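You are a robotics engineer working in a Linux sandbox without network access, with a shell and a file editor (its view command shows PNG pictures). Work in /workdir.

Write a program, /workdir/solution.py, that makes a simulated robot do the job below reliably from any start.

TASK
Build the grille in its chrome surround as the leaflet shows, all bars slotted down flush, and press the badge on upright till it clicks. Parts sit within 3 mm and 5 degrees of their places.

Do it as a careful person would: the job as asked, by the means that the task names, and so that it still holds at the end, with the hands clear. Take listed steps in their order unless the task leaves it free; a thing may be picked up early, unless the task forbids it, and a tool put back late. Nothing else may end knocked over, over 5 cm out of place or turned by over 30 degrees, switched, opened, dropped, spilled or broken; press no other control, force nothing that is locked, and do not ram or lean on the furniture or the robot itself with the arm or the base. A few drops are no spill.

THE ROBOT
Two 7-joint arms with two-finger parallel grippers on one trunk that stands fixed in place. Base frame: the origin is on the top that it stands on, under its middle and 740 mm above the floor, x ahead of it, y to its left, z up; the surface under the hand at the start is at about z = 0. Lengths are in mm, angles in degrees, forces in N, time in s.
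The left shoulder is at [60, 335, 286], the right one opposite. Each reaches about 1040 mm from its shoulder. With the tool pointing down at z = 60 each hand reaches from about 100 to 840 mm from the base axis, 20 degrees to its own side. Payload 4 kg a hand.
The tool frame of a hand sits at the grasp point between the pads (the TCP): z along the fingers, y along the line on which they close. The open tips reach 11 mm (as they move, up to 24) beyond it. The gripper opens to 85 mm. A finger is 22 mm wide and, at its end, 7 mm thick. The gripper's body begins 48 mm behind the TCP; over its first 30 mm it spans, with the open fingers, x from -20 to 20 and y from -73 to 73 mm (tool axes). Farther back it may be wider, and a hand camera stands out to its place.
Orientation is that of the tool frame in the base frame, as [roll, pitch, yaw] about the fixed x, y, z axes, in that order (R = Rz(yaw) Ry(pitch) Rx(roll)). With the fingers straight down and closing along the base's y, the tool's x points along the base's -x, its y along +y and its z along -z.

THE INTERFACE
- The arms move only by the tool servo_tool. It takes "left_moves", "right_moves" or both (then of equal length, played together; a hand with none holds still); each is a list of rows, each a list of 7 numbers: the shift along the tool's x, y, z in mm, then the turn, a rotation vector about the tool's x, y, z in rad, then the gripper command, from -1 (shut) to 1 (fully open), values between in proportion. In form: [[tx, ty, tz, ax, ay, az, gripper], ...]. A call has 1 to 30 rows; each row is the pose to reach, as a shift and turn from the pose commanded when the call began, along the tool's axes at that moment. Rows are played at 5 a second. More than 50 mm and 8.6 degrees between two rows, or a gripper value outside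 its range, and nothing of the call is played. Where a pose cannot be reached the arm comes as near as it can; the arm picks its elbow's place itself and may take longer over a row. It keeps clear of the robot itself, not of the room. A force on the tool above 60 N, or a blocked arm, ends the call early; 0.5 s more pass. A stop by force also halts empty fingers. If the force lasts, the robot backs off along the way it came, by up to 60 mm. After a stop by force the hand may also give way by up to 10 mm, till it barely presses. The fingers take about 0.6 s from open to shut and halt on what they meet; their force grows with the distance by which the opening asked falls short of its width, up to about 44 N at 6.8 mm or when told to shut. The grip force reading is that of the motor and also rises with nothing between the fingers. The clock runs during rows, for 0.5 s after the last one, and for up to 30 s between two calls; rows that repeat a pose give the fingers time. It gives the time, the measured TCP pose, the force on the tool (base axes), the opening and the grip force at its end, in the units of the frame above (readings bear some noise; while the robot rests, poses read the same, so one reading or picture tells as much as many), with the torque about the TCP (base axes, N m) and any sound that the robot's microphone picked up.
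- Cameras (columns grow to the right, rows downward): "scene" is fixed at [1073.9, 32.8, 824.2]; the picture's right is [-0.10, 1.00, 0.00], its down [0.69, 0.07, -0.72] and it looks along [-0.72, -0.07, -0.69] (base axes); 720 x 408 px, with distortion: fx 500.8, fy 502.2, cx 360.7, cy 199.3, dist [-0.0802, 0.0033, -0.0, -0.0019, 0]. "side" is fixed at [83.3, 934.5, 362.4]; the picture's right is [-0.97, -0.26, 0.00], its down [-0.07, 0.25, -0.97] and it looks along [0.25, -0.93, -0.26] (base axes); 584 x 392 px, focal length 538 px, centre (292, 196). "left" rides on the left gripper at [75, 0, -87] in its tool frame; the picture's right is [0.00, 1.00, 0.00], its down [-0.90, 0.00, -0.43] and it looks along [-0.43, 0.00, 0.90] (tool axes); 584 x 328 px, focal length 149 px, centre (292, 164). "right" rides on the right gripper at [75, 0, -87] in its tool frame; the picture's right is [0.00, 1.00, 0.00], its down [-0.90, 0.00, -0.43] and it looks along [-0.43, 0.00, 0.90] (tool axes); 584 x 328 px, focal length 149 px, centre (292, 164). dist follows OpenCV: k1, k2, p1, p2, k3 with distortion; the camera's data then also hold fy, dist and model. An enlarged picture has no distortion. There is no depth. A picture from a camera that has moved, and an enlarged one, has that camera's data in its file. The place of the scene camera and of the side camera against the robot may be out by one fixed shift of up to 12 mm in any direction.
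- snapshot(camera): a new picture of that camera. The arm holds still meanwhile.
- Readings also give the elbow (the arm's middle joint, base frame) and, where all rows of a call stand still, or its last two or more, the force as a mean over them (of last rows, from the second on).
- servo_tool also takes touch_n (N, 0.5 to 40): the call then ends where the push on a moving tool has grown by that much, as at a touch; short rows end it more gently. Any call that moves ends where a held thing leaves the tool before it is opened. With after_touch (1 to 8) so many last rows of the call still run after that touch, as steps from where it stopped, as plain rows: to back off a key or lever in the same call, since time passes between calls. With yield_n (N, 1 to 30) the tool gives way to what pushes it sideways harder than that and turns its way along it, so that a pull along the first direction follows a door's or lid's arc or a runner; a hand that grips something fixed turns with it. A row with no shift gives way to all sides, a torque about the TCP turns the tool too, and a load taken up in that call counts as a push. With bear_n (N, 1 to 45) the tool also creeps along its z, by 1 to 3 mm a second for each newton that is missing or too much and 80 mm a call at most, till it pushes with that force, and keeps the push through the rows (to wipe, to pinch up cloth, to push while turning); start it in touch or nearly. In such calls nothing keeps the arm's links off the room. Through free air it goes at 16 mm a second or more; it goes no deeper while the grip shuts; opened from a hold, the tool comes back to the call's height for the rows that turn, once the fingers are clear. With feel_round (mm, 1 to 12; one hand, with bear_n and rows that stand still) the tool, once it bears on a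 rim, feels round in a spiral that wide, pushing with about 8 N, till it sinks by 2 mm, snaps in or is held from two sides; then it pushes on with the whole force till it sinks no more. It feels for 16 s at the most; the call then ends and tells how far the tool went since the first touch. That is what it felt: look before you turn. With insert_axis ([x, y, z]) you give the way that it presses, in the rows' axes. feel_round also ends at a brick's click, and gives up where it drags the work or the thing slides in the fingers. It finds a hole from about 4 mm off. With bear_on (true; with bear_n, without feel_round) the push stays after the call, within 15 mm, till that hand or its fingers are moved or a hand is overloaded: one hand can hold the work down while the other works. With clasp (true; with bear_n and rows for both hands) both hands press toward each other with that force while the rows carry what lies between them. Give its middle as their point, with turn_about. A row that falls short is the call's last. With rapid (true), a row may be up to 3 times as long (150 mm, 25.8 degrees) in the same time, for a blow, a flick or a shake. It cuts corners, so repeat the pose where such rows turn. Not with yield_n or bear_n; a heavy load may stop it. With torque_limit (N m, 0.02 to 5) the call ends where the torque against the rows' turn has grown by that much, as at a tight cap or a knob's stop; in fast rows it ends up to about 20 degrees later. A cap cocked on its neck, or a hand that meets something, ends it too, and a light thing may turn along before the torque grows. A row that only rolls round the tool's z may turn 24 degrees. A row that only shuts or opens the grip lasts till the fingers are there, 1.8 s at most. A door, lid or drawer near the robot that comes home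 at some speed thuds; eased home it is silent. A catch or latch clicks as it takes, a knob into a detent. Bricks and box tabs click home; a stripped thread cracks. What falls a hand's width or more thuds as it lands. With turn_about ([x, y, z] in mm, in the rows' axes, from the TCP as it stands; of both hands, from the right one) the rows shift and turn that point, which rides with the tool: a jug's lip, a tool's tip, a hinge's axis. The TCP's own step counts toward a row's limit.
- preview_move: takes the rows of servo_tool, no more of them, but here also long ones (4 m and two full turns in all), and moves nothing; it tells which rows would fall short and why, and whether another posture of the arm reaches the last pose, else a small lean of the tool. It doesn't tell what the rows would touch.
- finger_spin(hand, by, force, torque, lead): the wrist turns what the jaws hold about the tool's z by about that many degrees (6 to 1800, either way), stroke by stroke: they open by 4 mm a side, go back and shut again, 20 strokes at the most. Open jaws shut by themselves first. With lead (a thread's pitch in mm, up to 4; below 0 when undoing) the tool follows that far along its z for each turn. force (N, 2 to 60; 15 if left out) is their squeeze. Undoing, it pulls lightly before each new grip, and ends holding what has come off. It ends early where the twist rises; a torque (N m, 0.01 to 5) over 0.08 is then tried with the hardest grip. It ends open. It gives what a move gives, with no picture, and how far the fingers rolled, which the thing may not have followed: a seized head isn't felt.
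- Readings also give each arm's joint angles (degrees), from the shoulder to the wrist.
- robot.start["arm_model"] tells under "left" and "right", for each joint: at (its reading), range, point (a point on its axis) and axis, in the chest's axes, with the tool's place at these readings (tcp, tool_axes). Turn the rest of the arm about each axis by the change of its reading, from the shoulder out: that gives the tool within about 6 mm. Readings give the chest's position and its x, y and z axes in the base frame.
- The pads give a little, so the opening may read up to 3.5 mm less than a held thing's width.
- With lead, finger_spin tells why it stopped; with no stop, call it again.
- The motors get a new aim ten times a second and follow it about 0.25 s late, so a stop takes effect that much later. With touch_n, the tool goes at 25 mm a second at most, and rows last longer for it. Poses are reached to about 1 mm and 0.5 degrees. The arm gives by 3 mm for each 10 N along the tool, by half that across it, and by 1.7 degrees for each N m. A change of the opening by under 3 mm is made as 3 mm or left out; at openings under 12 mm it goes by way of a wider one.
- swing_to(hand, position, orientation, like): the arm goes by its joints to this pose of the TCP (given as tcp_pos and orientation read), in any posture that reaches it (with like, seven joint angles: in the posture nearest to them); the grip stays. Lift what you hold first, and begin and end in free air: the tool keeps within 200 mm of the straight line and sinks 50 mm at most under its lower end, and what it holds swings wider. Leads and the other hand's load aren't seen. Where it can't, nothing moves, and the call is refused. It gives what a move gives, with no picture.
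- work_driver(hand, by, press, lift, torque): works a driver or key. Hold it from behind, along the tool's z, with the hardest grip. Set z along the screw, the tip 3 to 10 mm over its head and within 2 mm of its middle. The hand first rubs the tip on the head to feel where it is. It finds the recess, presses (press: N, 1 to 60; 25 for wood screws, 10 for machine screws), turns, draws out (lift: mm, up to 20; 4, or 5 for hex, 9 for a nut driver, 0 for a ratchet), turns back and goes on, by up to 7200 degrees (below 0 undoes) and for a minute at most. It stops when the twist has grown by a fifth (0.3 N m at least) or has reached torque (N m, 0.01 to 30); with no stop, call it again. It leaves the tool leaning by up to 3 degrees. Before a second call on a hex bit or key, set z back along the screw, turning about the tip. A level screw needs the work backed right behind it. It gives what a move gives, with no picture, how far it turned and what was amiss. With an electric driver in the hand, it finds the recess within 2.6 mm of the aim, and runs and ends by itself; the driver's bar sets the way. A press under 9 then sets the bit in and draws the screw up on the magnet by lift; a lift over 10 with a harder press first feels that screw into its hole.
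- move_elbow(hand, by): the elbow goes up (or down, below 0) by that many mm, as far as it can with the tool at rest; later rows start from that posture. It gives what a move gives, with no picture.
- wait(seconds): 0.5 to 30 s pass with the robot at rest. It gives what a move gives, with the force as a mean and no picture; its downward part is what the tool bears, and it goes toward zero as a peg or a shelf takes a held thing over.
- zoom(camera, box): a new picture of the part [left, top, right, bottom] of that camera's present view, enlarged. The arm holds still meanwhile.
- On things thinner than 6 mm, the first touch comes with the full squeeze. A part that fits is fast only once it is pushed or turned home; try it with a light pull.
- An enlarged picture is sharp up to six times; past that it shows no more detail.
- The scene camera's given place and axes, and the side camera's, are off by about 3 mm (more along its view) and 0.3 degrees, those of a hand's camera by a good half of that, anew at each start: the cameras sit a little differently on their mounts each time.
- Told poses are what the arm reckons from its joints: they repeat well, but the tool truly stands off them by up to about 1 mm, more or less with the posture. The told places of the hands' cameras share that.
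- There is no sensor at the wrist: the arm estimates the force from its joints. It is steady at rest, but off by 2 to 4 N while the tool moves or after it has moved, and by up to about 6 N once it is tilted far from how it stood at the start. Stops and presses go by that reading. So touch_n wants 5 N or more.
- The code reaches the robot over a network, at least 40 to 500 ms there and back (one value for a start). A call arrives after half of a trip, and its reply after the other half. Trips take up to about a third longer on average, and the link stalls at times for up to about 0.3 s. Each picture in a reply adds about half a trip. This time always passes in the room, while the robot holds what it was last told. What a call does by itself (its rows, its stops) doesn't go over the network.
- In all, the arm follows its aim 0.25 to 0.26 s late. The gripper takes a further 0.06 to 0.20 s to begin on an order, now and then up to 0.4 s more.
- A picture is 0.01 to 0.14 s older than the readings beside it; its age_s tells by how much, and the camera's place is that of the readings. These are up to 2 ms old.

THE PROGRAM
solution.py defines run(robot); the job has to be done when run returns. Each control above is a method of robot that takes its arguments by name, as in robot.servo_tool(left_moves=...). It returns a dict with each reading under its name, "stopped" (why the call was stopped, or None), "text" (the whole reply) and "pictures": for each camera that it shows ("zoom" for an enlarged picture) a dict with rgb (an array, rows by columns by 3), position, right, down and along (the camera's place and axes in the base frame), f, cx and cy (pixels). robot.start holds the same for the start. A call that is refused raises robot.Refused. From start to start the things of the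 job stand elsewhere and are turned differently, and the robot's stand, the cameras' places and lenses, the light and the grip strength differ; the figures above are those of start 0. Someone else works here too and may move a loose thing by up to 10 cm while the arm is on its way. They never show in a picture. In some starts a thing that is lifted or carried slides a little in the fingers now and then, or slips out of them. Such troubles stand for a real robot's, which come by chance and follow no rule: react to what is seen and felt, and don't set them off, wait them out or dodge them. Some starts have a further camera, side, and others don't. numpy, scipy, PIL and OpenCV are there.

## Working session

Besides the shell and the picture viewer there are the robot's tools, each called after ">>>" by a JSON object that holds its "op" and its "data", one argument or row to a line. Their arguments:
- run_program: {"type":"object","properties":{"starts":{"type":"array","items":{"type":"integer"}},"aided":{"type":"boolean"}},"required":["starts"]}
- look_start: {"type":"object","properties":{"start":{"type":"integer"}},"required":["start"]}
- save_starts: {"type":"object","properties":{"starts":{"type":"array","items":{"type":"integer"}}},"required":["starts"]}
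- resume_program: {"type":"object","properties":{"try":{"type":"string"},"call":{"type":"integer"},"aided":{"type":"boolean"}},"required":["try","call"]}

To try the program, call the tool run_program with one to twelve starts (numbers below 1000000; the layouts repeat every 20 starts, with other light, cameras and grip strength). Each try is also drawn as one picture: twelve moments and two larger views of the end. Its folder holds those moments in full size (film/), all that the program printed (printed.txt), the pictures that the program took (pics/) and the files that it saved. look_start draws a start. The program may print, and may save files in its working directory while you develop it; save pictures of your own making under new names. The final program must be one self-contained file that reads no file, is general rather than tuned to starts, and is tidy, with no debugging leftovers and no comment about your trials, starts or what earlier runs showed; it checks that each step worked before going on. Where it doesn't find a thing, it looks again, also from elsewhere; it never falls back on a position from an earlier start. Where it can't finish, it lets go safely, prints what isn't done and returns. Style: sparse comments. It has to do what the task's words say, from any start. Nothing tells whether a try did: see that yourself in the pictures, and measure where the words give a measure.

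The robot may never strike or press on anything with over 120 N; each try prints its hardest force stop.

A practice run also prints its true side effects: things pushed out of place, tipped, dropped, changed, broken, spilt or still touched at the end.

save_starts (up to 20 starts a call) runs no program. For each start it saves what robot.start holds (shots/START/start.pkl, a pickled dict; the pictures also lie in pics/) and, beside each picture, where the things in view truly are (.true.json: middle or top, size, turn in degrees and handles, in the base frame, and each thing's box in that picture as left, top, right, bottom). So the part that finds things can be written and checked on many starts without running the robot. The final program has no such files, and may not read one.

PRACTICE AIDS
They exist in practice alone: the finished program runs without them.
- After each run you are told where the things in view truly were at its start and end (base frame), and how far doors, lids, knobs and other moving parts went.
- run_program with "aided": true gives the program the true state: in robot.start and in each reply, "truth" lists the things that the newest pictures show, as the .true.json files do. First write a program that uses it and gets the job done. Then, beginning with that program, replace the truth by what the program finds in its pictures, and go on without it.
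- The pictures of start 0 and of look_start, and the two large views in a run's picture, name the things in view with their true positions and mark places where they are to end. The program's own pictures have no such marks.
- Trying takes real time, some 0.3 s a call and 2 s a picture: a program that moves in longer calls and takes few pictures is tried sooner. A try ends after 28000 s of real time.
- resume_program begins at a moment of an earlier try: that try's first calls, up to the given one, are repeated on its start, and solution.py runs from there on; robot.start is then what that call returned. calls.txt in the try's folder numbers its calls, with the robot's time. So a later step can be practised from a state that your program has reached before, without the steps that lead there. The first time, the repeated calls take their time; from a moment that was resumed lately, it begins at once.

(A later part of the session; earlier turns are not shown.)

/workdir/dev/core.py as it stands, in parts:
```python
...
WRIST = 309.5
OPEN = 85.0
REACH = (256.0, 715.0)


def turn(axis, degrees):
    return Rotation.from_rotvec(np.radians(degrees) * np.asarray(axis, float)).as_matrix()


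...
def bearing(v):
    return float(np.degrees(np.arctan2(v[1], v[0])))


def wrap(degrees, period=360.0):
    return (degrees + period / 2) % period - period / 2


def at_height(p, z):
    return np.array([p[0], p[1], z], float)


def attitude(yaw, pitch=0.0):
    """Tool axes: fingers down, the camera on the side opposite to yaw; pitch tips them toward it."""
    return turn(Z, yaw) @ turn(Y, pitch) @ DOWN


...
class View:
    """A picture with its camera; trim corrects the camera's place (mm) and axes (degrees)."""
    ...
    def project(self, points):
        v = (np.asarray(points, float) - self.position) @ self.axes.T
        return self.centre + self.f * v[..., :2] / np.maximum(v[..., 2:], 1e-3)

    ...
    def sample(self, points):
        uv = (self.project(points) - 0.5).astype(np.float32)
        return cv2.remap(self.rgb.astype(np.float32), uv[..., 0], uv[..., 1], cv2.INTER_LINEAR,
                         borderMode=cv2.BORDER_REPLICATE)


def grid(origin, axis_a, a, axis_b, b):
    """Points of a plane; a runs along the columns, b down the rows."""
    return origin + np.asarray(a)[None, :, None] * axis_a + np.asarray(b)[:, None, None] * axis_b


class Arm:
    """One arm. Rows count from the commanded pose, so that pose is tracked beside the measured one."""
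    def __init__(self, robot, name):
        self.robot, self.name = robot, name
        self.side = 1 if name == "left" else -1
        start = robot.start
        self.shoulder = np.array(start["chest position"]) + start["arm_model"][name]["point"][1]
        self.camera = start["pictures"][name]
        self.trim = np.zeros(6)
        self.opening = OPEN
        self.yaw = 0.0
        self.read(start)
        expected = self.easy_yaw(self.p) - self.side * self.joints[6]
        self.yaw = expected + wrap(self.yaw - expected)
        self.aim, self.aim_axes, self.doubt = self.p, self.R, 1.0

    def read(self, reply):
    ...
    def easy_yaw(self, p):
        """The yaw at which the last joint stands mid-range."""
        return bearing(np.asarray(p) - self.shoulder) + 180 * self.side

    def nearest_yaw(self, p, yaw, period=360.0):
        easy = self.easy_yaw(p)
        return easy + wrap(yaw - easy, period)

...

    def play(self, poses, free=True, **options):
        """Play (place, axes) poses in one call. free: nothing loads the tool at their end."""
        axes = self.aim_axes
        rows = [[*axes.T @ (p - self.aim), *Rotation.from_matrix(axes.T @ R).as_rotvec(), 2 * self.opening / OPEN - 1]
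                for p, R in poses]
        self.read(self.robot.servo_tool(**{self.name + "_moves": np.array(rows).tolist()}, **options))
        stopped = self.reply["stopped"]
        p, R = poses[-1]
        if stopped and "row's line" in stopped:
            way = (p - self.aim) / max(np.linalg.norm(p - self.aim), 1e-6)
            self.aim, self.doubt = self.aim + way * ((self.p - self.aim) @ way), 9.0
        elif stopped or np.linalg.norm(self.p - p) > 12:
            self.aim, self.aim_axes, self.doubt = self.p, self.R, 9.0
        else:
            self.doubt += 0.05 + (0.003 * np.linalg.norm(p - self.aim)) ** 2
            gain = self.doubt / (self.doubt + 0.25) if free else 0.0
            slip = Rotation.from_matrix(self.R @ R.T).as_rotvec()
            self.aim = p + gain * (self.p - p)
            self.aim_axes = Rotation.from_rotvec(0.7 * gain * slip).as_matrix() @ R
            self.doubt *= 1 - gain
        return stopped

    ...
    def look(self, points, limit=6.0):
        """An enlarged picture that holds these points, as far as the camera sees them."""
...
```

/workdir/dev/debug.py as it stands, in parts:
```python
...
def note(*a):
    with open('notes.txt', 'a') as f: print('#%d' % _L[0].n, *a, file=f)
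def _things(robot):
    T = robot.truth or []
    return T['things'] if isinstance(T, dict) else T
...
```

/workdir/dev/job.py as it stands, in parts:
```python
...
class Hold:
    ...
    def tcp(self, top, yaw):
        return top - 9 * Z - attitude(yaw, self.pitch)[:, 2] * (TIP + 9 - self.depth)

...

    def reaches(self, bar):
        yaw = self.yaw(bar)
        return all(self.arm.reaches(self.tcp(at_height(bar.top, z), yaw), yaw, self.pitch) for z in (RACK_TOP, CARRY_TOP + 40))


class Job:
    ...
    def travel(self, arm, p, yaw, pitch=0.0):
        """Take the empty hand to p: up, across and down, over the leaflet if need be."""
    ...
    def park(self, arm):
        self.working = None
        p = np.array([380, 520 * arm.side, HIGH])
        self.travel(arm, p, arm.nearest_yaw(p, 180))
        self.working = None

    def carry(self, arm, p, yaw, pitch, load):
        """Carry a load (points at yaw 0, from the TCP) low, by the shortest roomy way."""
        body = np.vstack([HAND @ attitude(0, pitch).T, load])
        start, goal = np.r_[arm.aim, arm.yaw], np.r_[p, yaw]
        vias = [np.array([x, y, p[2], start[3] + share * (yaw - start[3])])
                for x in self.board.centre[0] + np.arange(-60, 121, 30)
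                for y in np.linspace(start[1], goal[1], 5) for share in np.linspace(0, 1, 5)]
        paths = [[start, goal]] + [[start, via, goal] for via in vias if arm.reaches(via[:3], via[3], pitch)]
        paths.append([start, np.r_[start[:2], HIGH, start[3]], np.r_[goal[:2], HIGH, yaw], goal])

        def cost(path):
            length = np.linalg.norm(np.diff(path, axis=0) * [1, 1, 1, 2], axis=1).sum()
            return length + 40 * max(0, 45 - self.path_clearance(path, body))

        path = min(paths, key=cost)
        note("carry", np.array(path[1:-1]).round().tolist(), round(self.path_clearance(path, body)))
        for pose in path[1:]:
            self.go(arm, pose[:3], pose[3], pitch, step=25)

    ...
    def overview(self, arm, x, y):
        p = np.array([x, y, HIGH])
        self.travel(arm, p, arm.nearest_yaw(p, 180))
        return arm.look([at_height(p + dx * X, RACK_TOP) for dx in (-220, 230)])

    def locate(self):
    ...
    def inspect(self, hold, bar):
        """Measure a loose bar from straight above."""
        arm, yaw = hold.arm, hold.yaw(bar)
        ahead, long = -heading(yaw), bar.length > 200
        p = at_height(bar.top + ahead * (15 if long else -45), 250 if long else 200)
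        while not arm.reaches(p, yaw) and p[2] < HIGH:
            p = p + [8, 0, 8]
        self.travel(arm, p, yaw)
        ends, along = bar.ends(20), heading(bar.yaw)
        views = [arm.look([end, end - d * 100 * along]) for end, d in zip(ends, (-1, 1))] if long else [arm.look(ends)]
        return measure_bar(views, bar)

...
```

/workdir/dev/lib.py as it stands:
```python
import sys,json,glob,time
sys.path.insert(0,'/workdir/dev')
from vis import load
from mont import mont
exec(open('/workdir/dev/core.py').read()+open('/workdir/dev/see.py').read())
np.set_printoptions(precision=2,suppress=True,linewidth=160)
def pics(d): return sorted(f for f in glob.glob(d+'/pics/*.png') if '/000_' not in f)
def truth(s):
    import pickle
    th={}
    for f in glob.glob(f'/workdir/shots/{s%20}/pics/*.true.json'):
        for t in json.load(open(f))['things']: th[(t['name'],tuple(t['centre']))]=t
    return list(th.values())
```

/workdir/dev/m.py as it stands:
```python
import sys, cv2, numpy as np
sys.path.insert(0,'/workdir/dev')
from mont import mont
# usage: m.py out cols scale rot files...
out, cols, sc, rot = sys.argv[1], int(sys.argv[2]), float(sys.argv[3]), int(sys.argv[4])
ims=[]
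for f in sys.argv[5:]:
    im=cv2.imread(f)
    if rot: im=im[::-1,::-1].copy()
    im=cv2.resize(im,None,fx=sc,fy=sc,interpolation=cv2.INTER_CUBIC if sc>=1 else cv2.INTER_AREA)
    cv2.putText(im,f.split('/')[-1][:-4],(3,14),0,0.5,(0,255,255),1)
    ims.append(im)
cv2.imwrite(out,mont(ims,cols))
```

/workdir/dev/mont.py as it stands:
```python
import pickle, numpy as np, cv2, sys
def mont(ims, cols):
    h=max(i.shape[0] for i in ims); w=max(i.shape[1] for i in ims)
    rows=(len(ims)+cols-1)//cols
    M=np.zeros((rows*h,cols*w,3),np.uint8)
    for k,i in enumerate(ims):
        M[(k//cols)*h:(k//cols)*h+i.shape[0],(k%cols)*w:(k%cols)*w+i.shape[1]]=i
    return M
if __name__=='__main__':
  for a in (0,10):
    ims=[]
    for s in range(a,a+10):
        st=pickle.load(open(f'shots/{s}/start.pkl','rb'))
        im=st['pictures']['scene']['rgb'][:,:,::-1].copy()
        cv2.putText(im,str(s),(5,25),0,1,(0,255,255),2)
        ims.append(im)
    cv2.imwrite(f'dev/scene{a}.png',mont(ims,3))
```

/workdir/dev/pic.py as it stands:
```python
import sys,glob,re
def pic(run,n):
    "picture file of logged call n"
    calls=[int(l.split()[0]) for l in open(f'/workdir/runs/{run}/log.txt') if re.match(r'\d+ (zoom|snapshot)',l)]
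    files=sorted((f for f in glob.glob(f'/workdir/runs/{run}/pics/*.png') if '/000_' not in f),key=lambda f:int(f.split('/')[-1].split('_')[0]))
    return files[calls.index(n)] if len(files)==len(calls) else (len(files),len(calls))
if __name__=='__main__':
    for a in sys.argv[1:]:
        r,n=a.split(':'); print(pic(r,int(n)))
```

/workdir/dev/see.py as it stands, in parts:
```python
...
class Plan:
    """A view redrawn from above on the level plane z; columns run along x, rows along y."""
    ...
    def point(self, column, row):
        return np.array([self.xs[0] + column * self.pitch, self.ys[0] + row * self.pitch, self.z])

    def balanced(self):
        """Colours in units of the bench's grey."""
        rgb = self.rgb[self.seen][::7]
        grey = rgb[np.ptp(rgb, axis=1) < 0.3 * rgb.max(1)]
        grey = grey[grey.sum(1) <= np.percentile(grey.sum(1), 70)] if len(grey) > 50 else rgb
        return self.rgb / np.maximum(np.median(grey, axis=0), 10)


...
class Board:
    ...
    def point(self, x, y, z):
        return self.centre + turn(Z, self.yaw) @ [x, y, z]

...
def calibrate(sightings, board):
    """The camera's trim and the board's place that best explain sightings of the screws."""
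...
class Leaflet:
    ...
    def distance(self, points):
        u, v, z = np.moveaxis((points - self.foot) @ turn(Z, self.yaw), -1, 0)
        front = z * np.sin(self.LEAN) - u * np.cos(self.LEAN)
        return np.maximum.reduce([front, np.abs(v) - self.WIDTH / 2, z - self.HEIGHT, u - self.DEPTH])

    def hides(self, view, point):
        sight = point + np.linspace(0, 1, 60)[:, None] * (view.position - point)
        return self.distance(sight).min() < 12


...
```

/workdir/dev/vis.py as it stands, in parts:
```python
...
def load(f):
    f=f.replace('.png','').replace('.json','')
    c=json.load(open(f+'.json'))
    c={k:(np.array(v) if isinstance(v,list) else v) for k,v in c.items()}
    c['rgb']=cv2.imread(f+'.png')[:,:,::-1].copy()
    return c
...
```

View /workdir/dev/a.png

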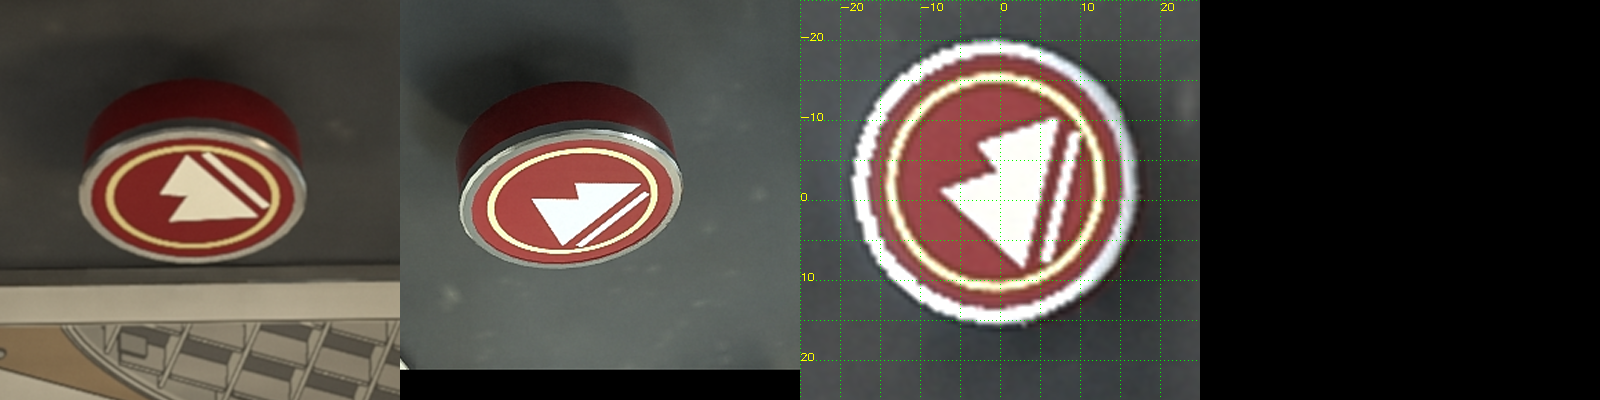

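```bash
cd /workdir/dev; python3 - <<'E'
s=open('core.py').read()
s=s.replace('''REACH = (256.0, 715.0)
''','''UPPER_ARM, FOREARM = 421.0, 314.0
REACH = (256.0, 715.0)
''')
s=s.replace('''def at_height(''','''def unit(v):
    return v / max(np.linalg.norm(v), 1e-9)


def angle_about(axis, a, b):
    return float(np.degrees(np.arctan2(np.cross(a, b) @ axis, a @ b - (a @ axis) * (b @ axis))))


def at_height(''')
a=s.index('    def reaches('); b=s.index('    def play(')
s=s[:a]+'''    def posture(self, p, R):
        """The joint angles for a tool pose with the elbow at its highest; None if out of reach."""
        wrist = np.asarray(p) - WRIST * R[:, 2] - self.shoulder
        d, out = np.linalg.norm(wrist), unit(at_height(wrist, 0))
        if not REACH[0] < d < REACH[1]:
            return None
        rise = np.arcsin(wrist[2] / d)
        upper, lower = (np.arccos((d * d + a * a - b * b) / (2 * d * a))
                        for a, b in ((UPPER_ARM, FOREARM), (FOREARM, UPPER_ARM)))
        forearm = out * np.cos(rise - lower) + Z * np.sin(rise - lower)
        hinge = unit(np.cross(forearm, R[:, 2]))
        return np.array([-self.side * bearing(out), 90 - np.degrees(rise + upper), 0, np.degrees(upper + lower),
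                         self.side * angle_about(forearm, np.cross(Z, out), hinge),
                         angle_about(hinge, forearm, R[:, 2]), self.side * angle_about(R[:, 2], -hinge, R[:, 1])])

    def reaches(self, p, R):
        joints = self.posture(p, R)
        return joints is not None and bool(np.all(np.abs(joints[4:]) < [150, 108, 155]))

    def swing(self, p, R):
        """Go by the joints into the elbow-up posture of a pose."""
        self.read(self.robot.swing_to(hand=self.name, position=np.asarray(p, float).tolist(),
                                      orientation=Rotation.from_matrix(R).as_euler("xyz", degrees=True).tolist(),
                                      like=self.posture(p, R).tolist()))
        self.restart()

    def restart(self):
        expected = self.easy_yaw(self.p) - self.side * self.joints[6]
        self.yaw = expected + wrap(self.yaw - expected)
        self.aim, self.aim_axes, self.doubt = self.p, self.R, 1.0

'''+s[b:]
s=s.replace('''        self.read(start)
        expected = self.easy_yaw(self.p) - self.side * self.joints[6]
        self.yaw = expected + wrap(self.yaw - expected)
        self.aim, self.aim_axes, self.doubt = self.p, self.R, 1.0
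''','''        self.read(start)
        self.restart()
''')
s=s.replace('''            self.aim, self.aim_axes, self.doubt = self.p, self.R, 9.0
''','''            self.aim, self.aim_axes, self.doubt = self.p, self.R, 9.0
            stopped = stopped or "the arm fell short"
''')
open('core.py','w').write(s)

s=open('see.py').read()
s=s.replace('''        sight = point + np.linspace(0, 1, 60)[:, None] * (view.position - point)
        return self.distance(sight).min() < 12''','''        behind = view.position + (point - view.position) * view.position[2] / (view.position[2] - point[2])
        return self.distance(np.linspace(behind, view.position, 80)).min() < 8''')
s+='''

class Badge:
    """centre is the middle of the face; the columns of axes are the peaks' way, its left, and the face's normal."""
    RADIUS, THICKNESS, HEIGHT, TIPPED = 17.5, 11.0, 21.0, 39.0

    def __init__(self, centre, axes):
        self.centre, self.axes = centre, axes
        self.normal, self.peaks = axes[:, 2], bearing(axes[:, 0])
        self.tilt = float(np.degrees(np.arccos(np.clip(self.normal[2], -1, 1))))


def badge_face(span):
    """The light parts of the face on a square grid: mountain, underline and ring."""
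    fine = np.arange(-200, 201) / 10
    face = (np.abs(np.hypot(*np.meshgrid(fine, fine)) - 13.2) < 0.6).astype(np.float32) * 0.8
    for outline in ([(6.6, 2.5), (0.1, -1.5), (3.3, -3.9), (-5.9, -9.7), (-5.9, 9.7)],
                    [(-7.9, -8.3), (-9.2, -8.3), (-9.2, 8.3), (-7.9, 8.3)]):
        cv2.fillPoly(face, [np.round(np.array(outline) * 10 + 200).astype(np.int32)], 1.0)
    index = np.round(span * 10 + 200).astype(int)
    return ndimage.gaussian_filter(face, 6)[np.ix_(index, index)]


def standard(values):
    return (values - values.mean()) / (values.std() + 1e-6)


def find_red(view, z=15.0):
    """Places of red spots of about the badge's size, the largest first."""
    plan = Plan(view, z, view.position - [120, 0, 0], [380, 520], 1.5)
    r, g, b = np.moveaxis(plan.balanced(), -1, 0)
    red = plan.seen & (r > 1.7 * g) & (r > 1.7 * b) & (g < 1.3 * b + 0.1) & (r > 0.6)
    labels, count = ndimage.label(ndimage.binary_closing(red, iterations=4))
    spots = [(np.count_nonzero(red & (labels == k + 1)) * plan.pitch ** 2, box) for k, box in enumerate(ndimage.find_objects(labels))]
    return [plan.point((box[1].start + box[1].stop) / 2, (box[0].start + box[0].stop) / 2)
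            for area, box in sorted(spots, key=lambda spot: -spot[0])
            if area > 80 and max(s.stop - s.start for s in box) * plan.pitch < 65]


def fit_badge(views, guess, normals=None):
    """The pose at which the face's pattern best matches the views; None if it does not match."""
    span, wide = np.arange(-15, 15.1, 0.5), np.arange(-35, 35.1, 0.5)
    face, radius = badge_face(span), np.hypot(*np.meshgrid(span, span))
    inside = radius < 14.8
    ring = standard(np.exp(-((radius - 13.2) / 0.9) ** 2)[(radius > 11) & (radius < 15)])
    kernel = np.zeros(radius.shape, np.float32)
    kernel[(radius > 11) & (radius < 15)] = ring / len(ring)
    flat = grid(np.zeros(3), X, span, Y, span)[inside]
    pattern = standard(face[inside])
    greens = [ndimage.gaussian_filter(v.rgb[..., 1].astype(float), 0.4 * v.f / np.linalg.norm(guess - v.position)) for v in views]

    def misfit(centre, axes, count=len(views)):
        points = centre + flat @ axes.T
        return np.concatenate([standard(ndimage.map_coordinates(green, (view.project(points) - 0.5).T[::-1], order=1, mode="nearest"))
                               - pattern for view, green in zip(views[:count], greens)])

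    def start(normal):
        axes = Rotation.align_vectors([normal], [Z])[0].as_matrix()
        points = grid(guess, axes[:, 0], wide, axes[:, 1], wide)
        rgb = views[0].sample(points)
        match = cv2.filter2D(rgb[..., 1] / (rgb[..., 0] + 20), -1, kernel)
        centre = points[np.unravel_index(match.argmax(), match.shape)]
        turned = [axes @ turn(Z, angle) for angle in range(0, 360, 10)]
        return min(((np.mean(misfit(centre, a, 1) ** 2), centre, a) for a in turned), key=lambda found: found[0])

    def refine(_, centre, axes):
        sight = unit(centre - views[0].position)
        centre = min((centre + sight * d for d in np.arange(-16, 16.1, 1)), key=lambda c: np.mean(misfit(c, axes) ** 2))
        fit = least_squares(lambda x: np.r_[misfit(centre + x[:3], axes @ Rotation.from_rotvec(x[3:] / 15).as_matrix()), x],
                            np.zeros(6), max_nfev=25)
        return np.mean(fit.fun ** 2), Badge(centre + fit.x[:3], axes @ Rotation.from_rotvec(fit.x[3:] / 15).as_matrix())

    if normals is None:
        normals = [Z] + [turn(Z, a) @ turn(Y, Badge.TIPPED) @ Z for a in range(0, 360, 20)]
    starts = sorted((start(n) for n in normals if n @ unit(views[0].position - guess) > 0.2), key=lambda found: found[0])
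    error, badge = min((refine(*found) for found in starts[:4]), key=lambda found: found[0])
    badge.error = error
    return badge if error < 0.6 else None
'''
open('see.py','w').write(s)

s=open('job.py').read()
s=s.replace("self.arm.reaches(self.tcp(at_height(bar.top, z), yaw), yaw, self.pitch)","self.arm.reaches(self.tcp(at_height(bar.top, z), yaw), attitude(yaw, self.pitch))")
s=s.replace("arm.reaches(via[:3], via[3], pitch)","arm.reaches(via[:3], attitude(via[3], pitch))")
s=s.replace("arm.reaches(p, yaw) and","arm.reaches(p, attitude(yaw)) and")
s=s.replace('''        self.travel(arm, p, arm.nearest_yaw(p, 180))
        self.working = None
''','''        self.travel(arm, p, arm.nearest_yaw(p, 180))
        self.working = None
        if np.abs(np.array(arm.joints)[[2, 4]]).max() > 20:
            arm.swing(p + 40 * Z, arm.aim_axes)
''')
open('job.py','w').write(s)
E
cat > e3.py <<'E'


def run(robot):
    J = Job(robot); J.locate(); A = J.right
    note(J.left.joints, J.left.posture(J.left.p, J.left.R), A.joints, A.posture(A.p, A.R))
    J.calibrate(A)
    _pk.dump((A.trim, J.board.centre, J.board.yaw), open('cal.pkl', 'wb'))
    s = J.board.point(99, 0, 44)
    for dx, dy in ((-75, 0), (-75, -90), (-75, 90)):
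        p = s + [dx, dy, 90]; J.travel(A, p, -180); A.look(s)
    spot = None
    for x, y in ((150, 0), (170, -350)):
        v = J.overview(A, *J.board.point(x, y, 0)[:2])
        S = [s for s in find_red(v) if not J.leaflet.hides(v, s)]
        note('red', S)
        if S: spot = S[0]; break
    V = []
    for dx, dy in ((-75, 0), (-110, -80), (-110, 80)):
        p = at_height(spot + [dx, dy, 0], 130); J.travel(A, p, -180); V.append(A.look([spot + 55*X, spot - 55*X]))
    b = fit_badge(V, spot)
    note('badge', b and (b.centre, b.tilt, bearing(b.normal), b.peaks, b.error), [t for t in _things(robot) if 'badge' in t['name']], A.joints)
E
cat > build.sh <<'E'
cd /workdir; cat dev/core.py dev/see.py dev/job.py $1 dev/debug.py > solution.py; python3 -m pyflakes solution.py 2>/dev/null; python3 -c "import ast;ast.parse(open('solution.py').read())"
E
sh build.sh dev/e3.py
cat > t10.py <<'E'
from lib import *
from pic import pic
import pickle
class Rb: start=pickle.load(open('/workdir/shots/0/start.pkl','rb'))
def fk(m,q):
    R=np.eye(3);t=np.zeros(3)
    for at,pt,ax,a in zip(m['at'],m['point'],m['axis'],q):
        r=turn(unit(np.array(ax)),a-at); t=t+R@(np.array(pt)-r@np.array(pt)); R=R@r
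    return R@m['tcp']+t+[0,0,285.7], R@np.array(m['tool_axes']).T
for n in('left','right'):
    A=Arm(Rb,n)
    for p,R in (([400,100,50],attitude(150,-10)),([380,-50,200],turn(X,-45*A.side)@attitude(180))):
        q=A.posture(p,R); P,Q=fk(Rb.start['arm_model'][n],q); print(n,q,P-p,np.degrees(Rotation.from_matrix(Q@R.T).magnitude()))
v=View(load(pic('009_start7',268))); t=time.time(); b=fit_badge([v],np.array([505,45,15.])); print(b.centre,b.tilt,b.peaks,b.error,time.time()-t)
for s in (1,2,3,4,5,9,12,17):
    print(s,[t['centre'] for t in truth(s) if 'badge' in t['name']],[[p[:2].round().tolist() for p in find_red(View(load(f)))] for f in pics(f'/workdir/runs/006_start{s}')])
E
python3 t10.py
```

```text
left [ 34.15  40.95   0.   101.47  -0.97  47.55  -3.43] [-0.5  -6.65 -0.43] 0.007225902864092782
left [ 27.49  24.16   0.   118.89 -75.34  40.42  34.69] [ 0.13 -6.62 -0.28] 0.010105025526795253
right [ 46.5   49.96   0.    80.01 -12.2   53.02 -68.88] [ 0.24  6.34 -0.3 ] 0.0028511329331032276
right [ 11.68  21.06   0.   124.74 -68.05  48.29  42.51] [ 1.25  6.34 -0.31] 0.007409102538612721
[508.88  44.62  18.71] 0.9614235892473595 167.04850783617212 0.05030344674083514 0.39715051651000977
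1 [[409.0, -3.0, 10.0]] [[[411.0, 3.0]], [[409.0, 0.0]], [[409.0, -1.0]], [[414.0, -3.0]], [], [[414.0, -3.0]]]
2 [[469.0, -55.0, 11.0]] [[[468.0, -58.0]], [], [[470.0, -58.0]], [[469.0, -56.0]], [], [[470.0, -54.0]]]
3 [[464.0, -279.0, 10.0]] [[], [], [[472.0, -283.0]], [[464.0, -281.0]], [[466.0, -281.0]], [[468.0, -279.0]]]
4 [[474.0, -114.0, 10.0]] [[[473.0, -98.0]], [], [[473.0, -110.0]], [[472.0, -113.0]], [[471.0, -113.0]], [[471.0, -112.0]]]
5 [[492.0, -35.0, 11.0]] [[[493.0, -32.0]], [], [[497.0, -32.0]], [[492.0, -23.0]], [], [[497.0, -33.0]]]
9 [[318.0, -291.0, 10.0]] [[], [], [[319.0, -289.0]], [[324.0, -293.0]], [[316.0, -291.0]], [[317.0, -293.0]]]
12 [[517.0, -512.0, 11.0]] [[], [], [], [[516.0, -520.0]], [], []]
17 [[457.0, -286.0, 10.0]] [[], [], [[468.0, -285.0]], [[462.0, -285.0]], [[463.0, -282.0]], [[463.0, -283.0]]]
```

>>> {"op": "run_program", "data": {
  "starts": [1,2,3,4,6,11,17,18],
  "aided": true
}}

```text
start 1: the program ran to its end; ended at 84 s after 44 calls; force stops 0; side effects: none; picture: runs/010_start1/film.png
truly, at the start (base frame, mm): long grille bar middle [307.0, -389.0, 20.0], turned 16.0 degrees; long grille bar middle [316.0, -420.0, 20.0], turned 16.0 degrees; long grille bar middle [324.0, -452.0, 20.0], turned 16.0 degrees; long grille bar middle [333.0, -484.0, 20.0], turned 16.0 degrees; grille cross bar middle [237.0, 349.0, 20.0], turned 7.0 degrees; grille cross bar middle [241.0, 316.0, 20.0], turned 7.0 degrees; grille cross bar middle [245.0, 283.0, 20.0], turned 7.0 degrees; grille cross bar middle [249.0, 250.0, 20.0], turned 7.0 degrees; grille cross bar middle [490.0, 329.0, 20.0], turned -27.0 degrees; grille cross bar middle [475.0, 300.0, 20.0], turned -27.0 degrees; grille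 cross bar middle [460.0, 271.0, 20.0], turned -27.0 degrees; grille cross bar middle [445.0, 241.0, 20.0], turned -27.0 degrees; grille badge middle [409.0, -3.0, 10.0], turned -107.0 degrees; grille leaflet middle [598.0, -28.0, 133.0], turned -90.0 degrees; drilled block middle [455.0, -220.0, 9.0], turned -90.0 degrees; slotted block middle [467.0, 285.0, 9.0], turned -27.0 degrees
truly, at the end (base frame, mm): long grille bar middle [307.0, -389.0, 20.0], turned 16.0 degrees; long grille bar middle [316.0, -420.0, 20.0], turned 16.0 degrees; long grille bar middle [324.0, -452.0, 20.0], turned 16.0 degrees; long grille bar middle [333.0, -484.0, 20.0], turned 16.0 degrees; grille cross bar middle [237.0, 349.0, 20.0], turned 7.0 degrees; grille cross bar middle [241.0, 316.0, 20.0], turned 7.0 degrees; grille cross bar middle [245.0, 283.0, 20.0], turned 7.0 degrees; grille cross bar middle [249.0, 250.0, 20.0], turned 7.0 degrees; grille cross bar middle [490.0, 329.0, 20.0], turned -27.0 degrees; grille cross bar middle [475.0, 300.0, 20.0], turned -27.0 degrees; grille cross bar middle [460.0, 271.0, 20.0], turned -27.0 degrees; grille cross bar middle [445.0, 241.0, 20.0], turned -27.0 degrees; grille badge middle [409.0, -3.0, 10.0], turned -107.0 degrees; slotted block middle [243.0, 300.0, 9.0], turned 7.0 degrees; slotted block middle [467.0, 285.0, 9.0], turned -27.0 degrees; grille leaflet middle [598.0, -28.0, 133.0], turned -90.0 degrees

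start 2: the program crashed; ended at 76 s after 43 calls; force stops 0; side effects: none; picture: runs/010_start2/film.png
truly, at the start (base frame, mm): long grille bar middle [410.0, -429.0, 20.0], turned -5.0 degrees; long grille bar middle [407.0, -462.0, 20.0], turned -5.0 degrees; long grille bar middle [404.0, -495.0, 20.0], turned -5.0 degrees; long grille bar middle [401.0, -528.0, 20.0], turned -5.0 degrees; grille cross bar middle [185.0, 272.0, 20.0], turned 30.0 degrees; grille cross bar middle [201.0, 244.0, 20.0], turned 30.0 degrees; grille cross bar middle [218.0, 215.0, 20.0], turned 30.0 degrees; grille cross bar middle [235.0, 187.0, 20.0], turned 30.0 degrees; grille cross bar middle [444.0, 302.0, 20.0], turned -34.0 degrees; grille cross bar middle [426.0, 274.0, 20.0], turned -34.0 degrees; grille cross bar middle [408.0, 247.0, 20.0], turned -34.0 degrees; grille cross bar middle [389.0, 220.0, 20.0], turned -34.0 degrees; grille badge middle [469.0, -55.0, 11.0], turned 180.0 degrees; drilled block middle [505.0, -270.0, 9.0], turned -90.0 degrees; slotted block middle [417.0, 261.0, 9.0], turned -34.0 degrees; grille leaflet middle [646.0, -156.0, 133.0], turned -90.0 degrees
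truly, at the end (base frame, mm): long grille bar middle [410.0, -429.0, 20.0], turned -5.0 degrees; long grille bar middle [407.0, -462.0, 20.0], turned -5.0 degrees; long grille bar middle [404.0, -495.0, 20.0], turned -5.0 degrees; long grille bar middle [401.0, -528.0, 20.0], turned -5.0 degrees; grille cross bar middle [185.0, 272.0, 20.0], turned 30.0 degrees; grille cross bar middle [201.0, 244.0, 20.0], turned 30.0 degrees; grille cross bar middle [218.0, 215.0, 20.0], turned 30.0 degrees; grille cross bar middle [235.0, 187.0, 20.0], turned 30.0 degrees; grille cross bar middle [444.0, 302.0, 20.0], turned -34.0 degrees; grille cross bar middle [426.0, 274.0, 20.0], turned -34.0 degrees; grille cross bar middle [408.0, 247.0, 20.0], turned -34.0 degrees; grille cross bar middle [389.0, 220.0, 20.0], turned -34.0 degrees; grille badge middle [469.0, -55.0, 11.0], turned 180.0 degrees; grille leaflet middle [646.0, -156.0, 133.0], turned -90.0 degrees; drilled block middle [505.0, -270.0, 9.0], turned -90.0 degrees; slotted block middle [417.0, 261.0, 9.0], turned -34.0 degrees
Traceback (most recent call last):
  File "solution.py", line 929, in run
    _run(_L[0])
    ~~~~^^^^^^^
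  File "solution.py", line 874, in run
    S = [s for s in find_red(v) if not J.leaflet.hides(v, s)]
                                       ^^^^^^^^^^^^^^^
AttributeError: 'NoneType' object has no attribute 'hides'

start 3: the program ran to its end; ended at 70 s after 45 calls; force stops 0; side effects: none; picture: runs/010_start3/film.png
truly, at the start (base frame, mm): long grille bar middle [532.0, -434.0, 20.0], turned 10.0 degrees; long grille bar middle [538.0, -466.0, 20.0], turned 10.0 degrees; long grille bar middle [544.0, -499.0, 20.0], turned 10.0 degrees; long grille bar middle [550.0, -531.0, 20.0], turned 10.0 degrees; grille cross bar middle [223.0, 222.0, 20.0], turned -6.0 degrees; grille cross bar middle [220.0, 189.0, 20.0], turned -6.0 degrees; grille cross bar middle [216.0, 156.0, 20.0], turned -6.0 degrees; grille cross bar middle [213.0, 123.0, 20.0], turned -6.0 degrees; grille cross bar middle [370.0, 289.0, 20.0], turned 0.0 degrees; grille cross bar middle [369.0, 256.0, 20.0], turned 0.0 degrees; grille cross bar middle [369.0, 223.0, 20.0], turned 0.0 degrees; grille cross bar middle [369.0, 190.0, 20.0], turned 0.0 degrees; grille badge middle [464.0, -279.0, 10.0], turned 114.0 degrees; grille leaflet middle [647.0, -136.0, 133.0], turned -91.0 degrees; slotted block middle [541.0, -482.0, 9.0], turned 10.0 degrees; drilled block middle [505.0, -320.0, 9.0], turned -90.0 degrees
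truly, at the end (base frame, mm): long grille bar middle [532.0, -434.0, 20.0], turned 10.0 degrees; long grille bar middle [538.0, -466.0, 20.0], turned 10.0 degrees; long grille bar middle [544.0, -499.0, 20.0], turned 10.0 degrees; long grille bar middle [550.0, -531.0, 20.0], turned 10.0 degrees; grille cross bar middle [223.0, 222.0, 20.0], turned -6.0 degrees; grille cross bar middle [220.0, 189.0, 20.0], turned -6.0 degrees; grille cross bar middle [216.0, 156.0, 20.0], turned -6.0 degrees; grille cross bar middle [213.0, 123.0, 20.0], turned -6.0 degrees; grille cross bar middle [370.0, 289.0, 20.0], turned 0.0 degrees; grille cross bar middle [369.0, 256.0, 20.0], turned 0.0 degrees; grille cross bar middle [369.0, 223.0, 20.0], turned 0.0 degrees; grille cross bar middle [369.0, 190.0, 20.0], turned 0.0 degrees; grille badge middle [464.0, -279.0, 10.0], turned 114.0 degrees; drilled block middle [505.0, -320.0, 9.0], turned -90.0 degrees; grille leaflet middle [647.0, -136.0, 133.0], turned -91.0 degrees; slotted block middle [541.0, -482.0, 9.0], turned 10.0 degrees

start 4: the program ran to its end; ended at 94 s after 45 calls; force stops 0; side effects: none; picture: runs/010_start4/film.png
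truly, at the start (base frame, mm): long grille bar middle [368.0, -329.0, 20.0], turned 22.0 degrees; long grille bar middle [380.0, -360.0, 20.0], turned 22.0 degrees; long grille bar middle [392.0, -390.0, 20.0], turned 22.0 degrees; long grille bar middle [405.0, -421.0, 20.0], turned 22.0 degrees; grille cross bar middle [227.0, 392.0, 20.0], turned 27.0 degrees; grille cross bar middle [242.0, 363.0, 20.0], turned 27.0 degrees; grille cross bar middle [257.0, 334.0, 20.0], turned 27.0 degrees; grille cross bar middle [272.0, 304.0, 20.0], turned 27.0 degrees; grille cross bar middle [505.0, 407.0, 20.0], turned -29.0 degrees; grille cross bar middle [489.0, 378.0, 20.0], turned -29.0 degrees; grille cross bar middle [472.0, 349.0, 20.0], turned -29.0 degrees; grille cross bar middle [456.0, 321.0, 20.0], turned -29.0 degrees; grille badge middle [474.0, -114.0, 10.0], turned 48.0 degrees; drilled block middle [506.0, -134.0, 9.0], turned -96.0 degrees; grille leaflet middle [655.0, -19.0, 133.0], turned -88.0 degrees; slotted block middle [386.0, -375.0, 9.0], turned 22.0 degrees
truly, at the end (base frame, mm): long grille bar middle [368.0, -329.0, 20.0], turned 22.0 degrees; long grille bar middle [380.0, -360.0, 20.0], turned 22.0 degrees; long grille bar middle [392.0, -390.0, 20.0], turned 22.0 degrees; long grille bar middle [405.0, -421.0, 20.0], turned 22.0 degrees; grille cross bar middle [227.0, 392.0, 20.0], turned 27.0 degrees; grille cross bar middle [242.0, 363.0, 20.0], turned 27.0 degrees; grille cross bar middle [257.0, 334.0, 20.0], turned 27.0 degrees; grille cross bar middle [272.0, 304.0, 20.0], turned 27.0 degrees; grille cross bar middle [505.0, 407.0, 20.0], turned -29.0 degrees; grille cross bar middle [489.0, 378.0, 20.0], turned -29.0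 degrees; grille cross bar middle [472.0, 349.0, 20.0], turned -29.0 degrees; grille cross bar middle [456.0, 321.0, 20.0], turned -29.0 degrees; grille badge middle [474.0, -114.0, 10.0], turned 48.0 degrees; drilled block middle [506.0, -134.0, 9.0], turned -96.0 degrees; grille leaflet middle [655.0, -19.0, 133.0], turned -88.0 degrees; slotted block middle [386.0, -375.0, 9.0], turned 22.0 degrees

start 6: the program ran to its end; ended at 79 s after 46 calls; force stops 0; side effects: none; picture: runs/010_start6/film.png
truly, at the start (base frame, mm): long grille bar middle [297.0, -389.0, 20.0], turned 12.0 degrees; long grille bar middle [304.0, -422.0, 20.0], turned 12.0 degrees; long grille bar middle [311.0, -454.0, 20.0], turned 12.0 degrees; long grille bar middle [318.0, -486.0, 20.0], turned 12.0 degrees; grille cross bar middle [233.0, 350.0, 20.0], turned 24.0 degrees; grille cross bar middle [247.0, 319.0, 20.0], turned 24.0 degrees; grille cross bar middle [260.0, 289.0, 20.0], turned 24.0 degrees; grille cross bar middle [274.0, 259.0, 20.0], turned 24.0 degrees; grille cross bar middle [459.0, 354.0, 20.0], turned -15.0 degrees; grille cross bar middle [450.0, 322.0, 20.0], turned -15.0 degrees; grille cross bar middle [442.0, 291.0, 20.0], turned -15.0 degrees; grille cross bar middle [434.0, 259.0, 20.0], turned -15.0 degrees; grille badge middle [459.0, -109.0, 10.0], turned 40.0 degrees; drilled block middle [505.0, -220.0, 9.0], turned -90.0 degrees; slotted block middle [446.0, 307.0, 9.0], turned -15.0 degrees; grille leaflet middle [653.0, -110.0, 133.0], turned -89.0 degrees
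truly, at the end (base frame, mm): long grille bar middle [297.0, -389.0, 20.0], turned 12.0 degrees; long grille bar middle [304.0, -422.0, 20.0], turned 12.0 degrees; long grille bar middle [311.0, -454.0, 20.0], turned 12.0 degrees; long grille bar middle [318.0, -486.0, 20.0], turned 12.0 degrees; grille cross bar middle [233.0, 350.0, 20.0], turned 24.0 degrees; grille cross bar middle [247.0, 319.0, 20.0], turned 24.0 degrees; grille cross bar middle [260.0, 289.0, 20.0], turned 24.0 degrees; grille cross bar middle [274.0, 259.0, 20.0], turned 24.0 degrees; grille cross bar middle [459.0, 354.0, 20.0], turned -15.0 degrees; grille cross bar middle [450.0, 322.0, 20.0], turned -15.0 degrees; grille cross bar middle [442.0, 291.0, 20.0], turned -15.0 degrees; grille cross bar middle [434.0, 259.0, 20.0], turned -15.0 degrees; grille badge middle [459.0, -109.0, 10.0], turned 40.0 degrees; drilled block middle [505.0, -220.0, 9.0], turned -90.0 degrees; grille leaflet middle [653.0, -110.0, 133.0], turned -89.0 degrees; slotted block middle [446.0, 307.0, 9.0], turned -15.0 degrees

start 11: the program ran to its end; ended at 70 s after 44 calls; force stops 0; side effects: none; picture: runs/010_start11/film.png
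truly, at the start (base frame, mm): long grille bar middle [502.0, -274.0, 20.0], turned 13.0 degrees; long grille bar middle [509.0, -307.0, 20.0], turned 13.0 degrees; long grille bar middle [516.0, -339.0, 20.0], turned 13.0 degrees; long grille bar middle [524.0, -371.0, 20.0], turned 13.0 degrees; grille cross bar middle [236.0, 371.0, 20.0], turned 8.0 degrees; grille cross bar middle [241.0, 339.0, 20.0], turned 8.0 degrees; grille cross bar middle [245.0, 306.0, 20.0], turned 8.0 degrees; grille cross bar middle [250.0, 273.0, 20.0], turned 8.0 degrees; grille cross bar middle [507.0, 397.0, 20.0], turned -17.0 degrees; grille cross bar middle [498.0, 365.0, 20.0], turned -17.0 degrees; grille cross bar middle [488.0, 334.0, 20.0], turned -17.0 degrees; grille cross bar middle [478.0, 302.0, 20.0], turned -17.0 degrees; grille badge middle [458.0, -64.0, 10.0], turned -44.0 degrees; slotted block middle [513.0, -323.0, 9.0], turned 13.0 degrees; drilled block middle [505.0, -170.0, 9.0], turned -90.0 degrees; grille leaflet middle [659.0, -2.0, 133.0], turned -89.0 degrees
truly, at the end (base frame, mm): long grille bar middle [502.0, -274.0, 20.0], turned 13.0 degrees; long grille bar middle [509.0, -307.0, 20.0], turned 13.0 degrees; long grille bar middle [516.0, -339.0, 20.0], turned 13.0 degrees; long grille bar middle [524.0, -371.0, 20.0], turned 13.0 degrees; grille cross bar middle [236.0, 371.0, 20.0], turned 8.0 degrees; grille cross bar middle [241.0, 339.0, 20.0], turned 8.0 degrees; grille cross bar middle [245.0, 306.0, 20.0], turned 8.0 degrees; grille cross bar middle [250.0, 273.0, 20.0], turned 8.0 degrees; grille cross bar middle [507.0, 397.0, 20.0], turned -17.0 degrees; grille cross bar middle [498.0, 365.0, 20.0], turned -17.0 degrees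; grille cross bar middle [488.0, 334.0, 20.0], turned -17.0 degrees; grille cross bar middle [478.0, 302.0, 20.0], turned -17.0 degrees; grille badge middle [458.0, -64.0, 10.0], turned -44.0 degrees; drilled block middle [505.0, -170.0, 9.0], turned -90.0 degrees; grille leaflet middle [659.0, -2.0, 133.0], turned -89.0 degrees; slotted block middle [243.0, 322.0, 9.0], turned 8.0 degrees

start 17: the program ran to its end; ended at 77 s after 45 calls; force stops 0; side effects: none; picture: runs/010_start17/film.png
truly, at the start (base frame, mm): long grille bar middle [311.0, -431.0, 20.0], turned -10.0 degrees; long grille bar middle [305.0, -463.0, 20.0], turned -10.0 degrees; long grille bar middle [299.0, -496.0, 20.0], turned -10.0 degrees; long grille bar middle [293.0, -528.0, 20.0], turned -10.0 degrees; grille cross bar middle [258.0, 289.0, 20.0], turned 31.0 degrees; grille cross bar middle [275.0, 261.0, 20.0], turned 31.0 degrees; grille cross bar middle [292.0, 233.0, 20.0], turned 31.0 degrees; grille cross bar middle [309.0, 204.0, 20.0], turned 31.0 degrees; grille cross bar middle [482.0, 335.0, 20.0], turned -15.0 degrees; grille cross bar middle [473.0, 303.0, 20.0], turned -15.0 degrees; grille cross bar middle [464.0, 271.0, 20.0], turned -15.0 degrees; grille cross bar middle [456.0, 239.0, 20.0], turned -15.0 degrees; grille badge middle [457.0, -286.0, 10.0], turned -133.0 degrees; grille leaflet middle [650.0, -143.0, 133.0], turned -92.0 degrees; drilled block middle [505.0, -270.0, 9.0], turned -90.0 degrees; slotted block middle [302.0, -480.0, 9.0], turned -10.0 degrees
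truly, at the end (base frame, mm): long grille bar middle [311.0, -431.0, 20.0], turned -10.0 degrees; long grille bar middle [305.0, -463.0, 20.0], turned -10.0 degrees; long grille bar middle [299.0, -496.0, 20.0], turned -10.0 degrees; long grille bar middle [293.0, -528.0, 20.0], turned -10.0 degrees; grille cross bar middle [258.0, 289.0, 20.0], turned 31.0 degrees; grille cross bar middle [275.0, 261.0, 20.0], turned 31.0 degrees; grille cross bar middle [292.0, 233.0, 20.0], turned 31.0 degrees; grille cross bar middle [309.0, 204.0, 20.0], turned 31.0 degrees; grille cross bar middle [482.0, 335.0, 20.0], turned -15.0 degrees; grille cross bar middle [473.0, 303.0, 20.0], turned -15.0 degrees; grille cross bar middle [464.0, 271.0, 20.0], turned -15.0 degrees; grille cross bar middle [456.0, 239.0, 20.0], turned -15.0 degrees; grille badge middle [457.0, -286.0, 10.0], turned -133.0 degrees; drilled block middle [505.0, -270.0, 9.0], turned -90.0 degrees; grille leaflet middle [650.0, -143.0, 133.0], turned -92.0 degrees; slotted block middle [302.0, -480.0, 9.0], turned -10.0 degrees

start 18: the program ran to its end; ended at 72 s after 44 calls; force stops 0; side effects: none; picture: runs/010_start18/film.png
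truly, at the start (base frame, mm): long grille bar middle [285.0, -394.0, 20.0], turned 17.0 degrees; long grille bar middle [295.0, -425.0, 20.0], turned 17.0 degrees; long grille bar middle [304.0, -457.0, 20.0], turned 17.0 degrees; long grille bar middle [314.0, -488.0, 20.0], turned 17.0 degrees; grille cross bar middle [336.0, 274.0, 20.0], turned 5.0 degrees; grille cross bar middle [338.0, 241.0, 20.0], turned 5.0 degrees; grille cross bar middle [341.0, 208.0, 20.0], turned 5.0 degrees; grille cross bar middle [343.0, 175.0, 20.0], turned 5.0 degrees; grille cross bar middle [493.0, 318.0, 20.0], turned 25.0 degrees; grille cross bar middle [506.0, 288.0, 20.0], turned 25.0 degrees; grille cross bar middle [520.0, 258.0, 20.0], turned 25.0 degrees; grille cross bar middle [534.0, 228.0, 20.0], turned 25.0 degrees; grille badge middle [462.0, -209.0, 10.0], turned 88.0 degrees; slotted block middle [300.0, -441.0, 9.0], turned 17.0 degrees; drilled block middle [505.0, -270.0, 9.0], turned -90.0 degrees; grille leaflet middle [663.0, -95.0, 133.0], turned -89.0 degrees
truly, at the end (base frame, mm): long grille bar middle [285.0, -394.0, 20.0], turned 17.0 degrees; long grille bar middle [295.0, -425.0, 20.0], turned 17.0 degrees; long grille bar middle [304.0, -457.0, 20.0], turned 17.0 degrees; long grille bar middle [314.0, -488.0, 20.0], turned 17.0 degrees; grille cross bar middle [336.0, 274.0, 20.0], turned 5.0 degrees; grille cross bar middle [338.0, 241.0, 20.0], turned 5.0 degrees; grille cross bar middle [341.0, 208.0, 20.0], turned 5.0 degrees; grille cross bar middle [343.0, 175.0, 20.0], turned 5.0 degrees; grille cross bar middle [493.0, 318.0, 20.0], turned 25.0 degrees; grille cross bar middle [506.0, 288.0, 20.0], turned 25.0 degrees; grille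 cross bar middle [520.0, 258.0, 20.0], turned 25.0 degrees; grille cross bar middle [534.0, 228.0, 20.0], turned 25.0 degrees; grille badge middle [462.0, -209.0, 10.0], turned 88.0 degrees; drilled block middle [505.0, -270.0, 9.0], turned -90.0 degrees; grille leaflet middle [663.0, -95.0, 133.0], turned -89.0 degrees; slotted block middle [300.0, -441.0, 9.0], turned 17.0 degrees
```

```bash
cd /workdir; for s in 1 2 3 4 6 11 17 18; do grep -E "badge" runs/010_start$s/notes.txt | sed -E "s/'size.*'yaw'/yaw/; s/'foot_top.*//; s/np.float64//g" | cut -c1-250; done; sed -n 2p runs/010_start2/notes.txt | cut -c1-300; grep swing runs/010_start2/log.txt | cut -c1-250; head -16 runs/010_start2/log.txt | grep -E "zoom" | head; F=""; for s in 1 3 4 6 11 17 18; do F="$F $(ls runs/010_start$s/pics/*zoom.png | tail -3 | head -1)"; done; python3 dev/m.py dev/a.png 3 0.85 1 $F $(ls runs/010_start2/pics/*zoom.png | sed -n '2p;3p')
```

```text
#44 badge (array([416.16,  -3.57,  19.86]), 39.77695854905332, -8.093760165966405, -22.181957395381268, (0.054428220706012706)) [{'name': 'grille badge', 'centre': [409.0, -3.0, 10.0], yaw: -107.0, 'tilt': 39, 
#45 badge (array([ 469.77, -280.07,   20.23]), 39.82208151911314, -3.0978104778668825, -141.6454758742897, (0.1321269395753584)) [{'name': 'grille badge', 'centre': [464.0, -279.0, 10.0], yaw: 114.0, 'tilt': 39, 
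#45 badge (array([ 467.28, -112.53,   19.85]), 40.23134848812211, 173.63891891876048, 123.4982185137769, (0.08152793894842433)) [{'name': 'grille badge', 'centre': [474.0, -114.0, 10.0], yaw: 48.0, 'tilt': 39, 
#46 badge (array([ 464.91, -108.95,   20.65]), 39.89203996912258, -1.6470384858536518, 115.93577781652134, (0.05576022580153271)) [{'name': 'grille badge', 'centre': [459.0, -109.0, 10.0], yaw: 40.0, 'tilt': 39, 
#44 badge (array([464.72, -63.7 ,  20.13]), 39.9051127528395, -2.658530400205878, 60.0693348293408, (0.05801457087075885)) [{'name': 'grille badge', 'centre': [458.0, -64.0, 10.0], yaw: -44.0, 'tilt': 39, 
#45 badge (array([ 461.16, -281.02,   20.59]), 38.98381772837107, 50.38867026315739, -41.12298007918981, (0.09577216626776197)) [{'name': 'grille badge', 'centre': [457.0, -286.0, 10.0], yaw: -133.0, 'tilt': 38, 
#44 badge (array([ 468.03, -208.56,   20.33]), 39.930005815453704, 6.546719013225606, 172.78615799207094, (0.10069707692828829)) [{'name': 'grille badge', 'centre': [462.0, -209.0, 10.0], yaw: 88.0, 'tilt': 39, 
#17 [-19.4, 8.8, 13.8, 93.7, -2.3, 77.9, 33.6] [-30.23   8.54   0.    93.88  -0.12  77.77  30.36] [9.5, 21.1, -31.5, 80.3, 11.1, 81.5, -40.8] [ 31.02  17.43   0.    82.21   0.05  80.28 -30.83]
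7 swing 24.0 r p[380.4, -520.5, 364.9] o[-179.9, 0.2, 0.2] F[-0.4, 0.8, 1.3] w85.2 g0.0 j[-29, 8, 2, 87, 0, 85, 32] {'hand': 'right', 'position': [380.0, -520.0, 365.0], 'orientation': [-179.92088508201036, 0.03976619585946156, 0.15835513241427687], 
9 zoom right
11 zoom right
13 zoom right
```

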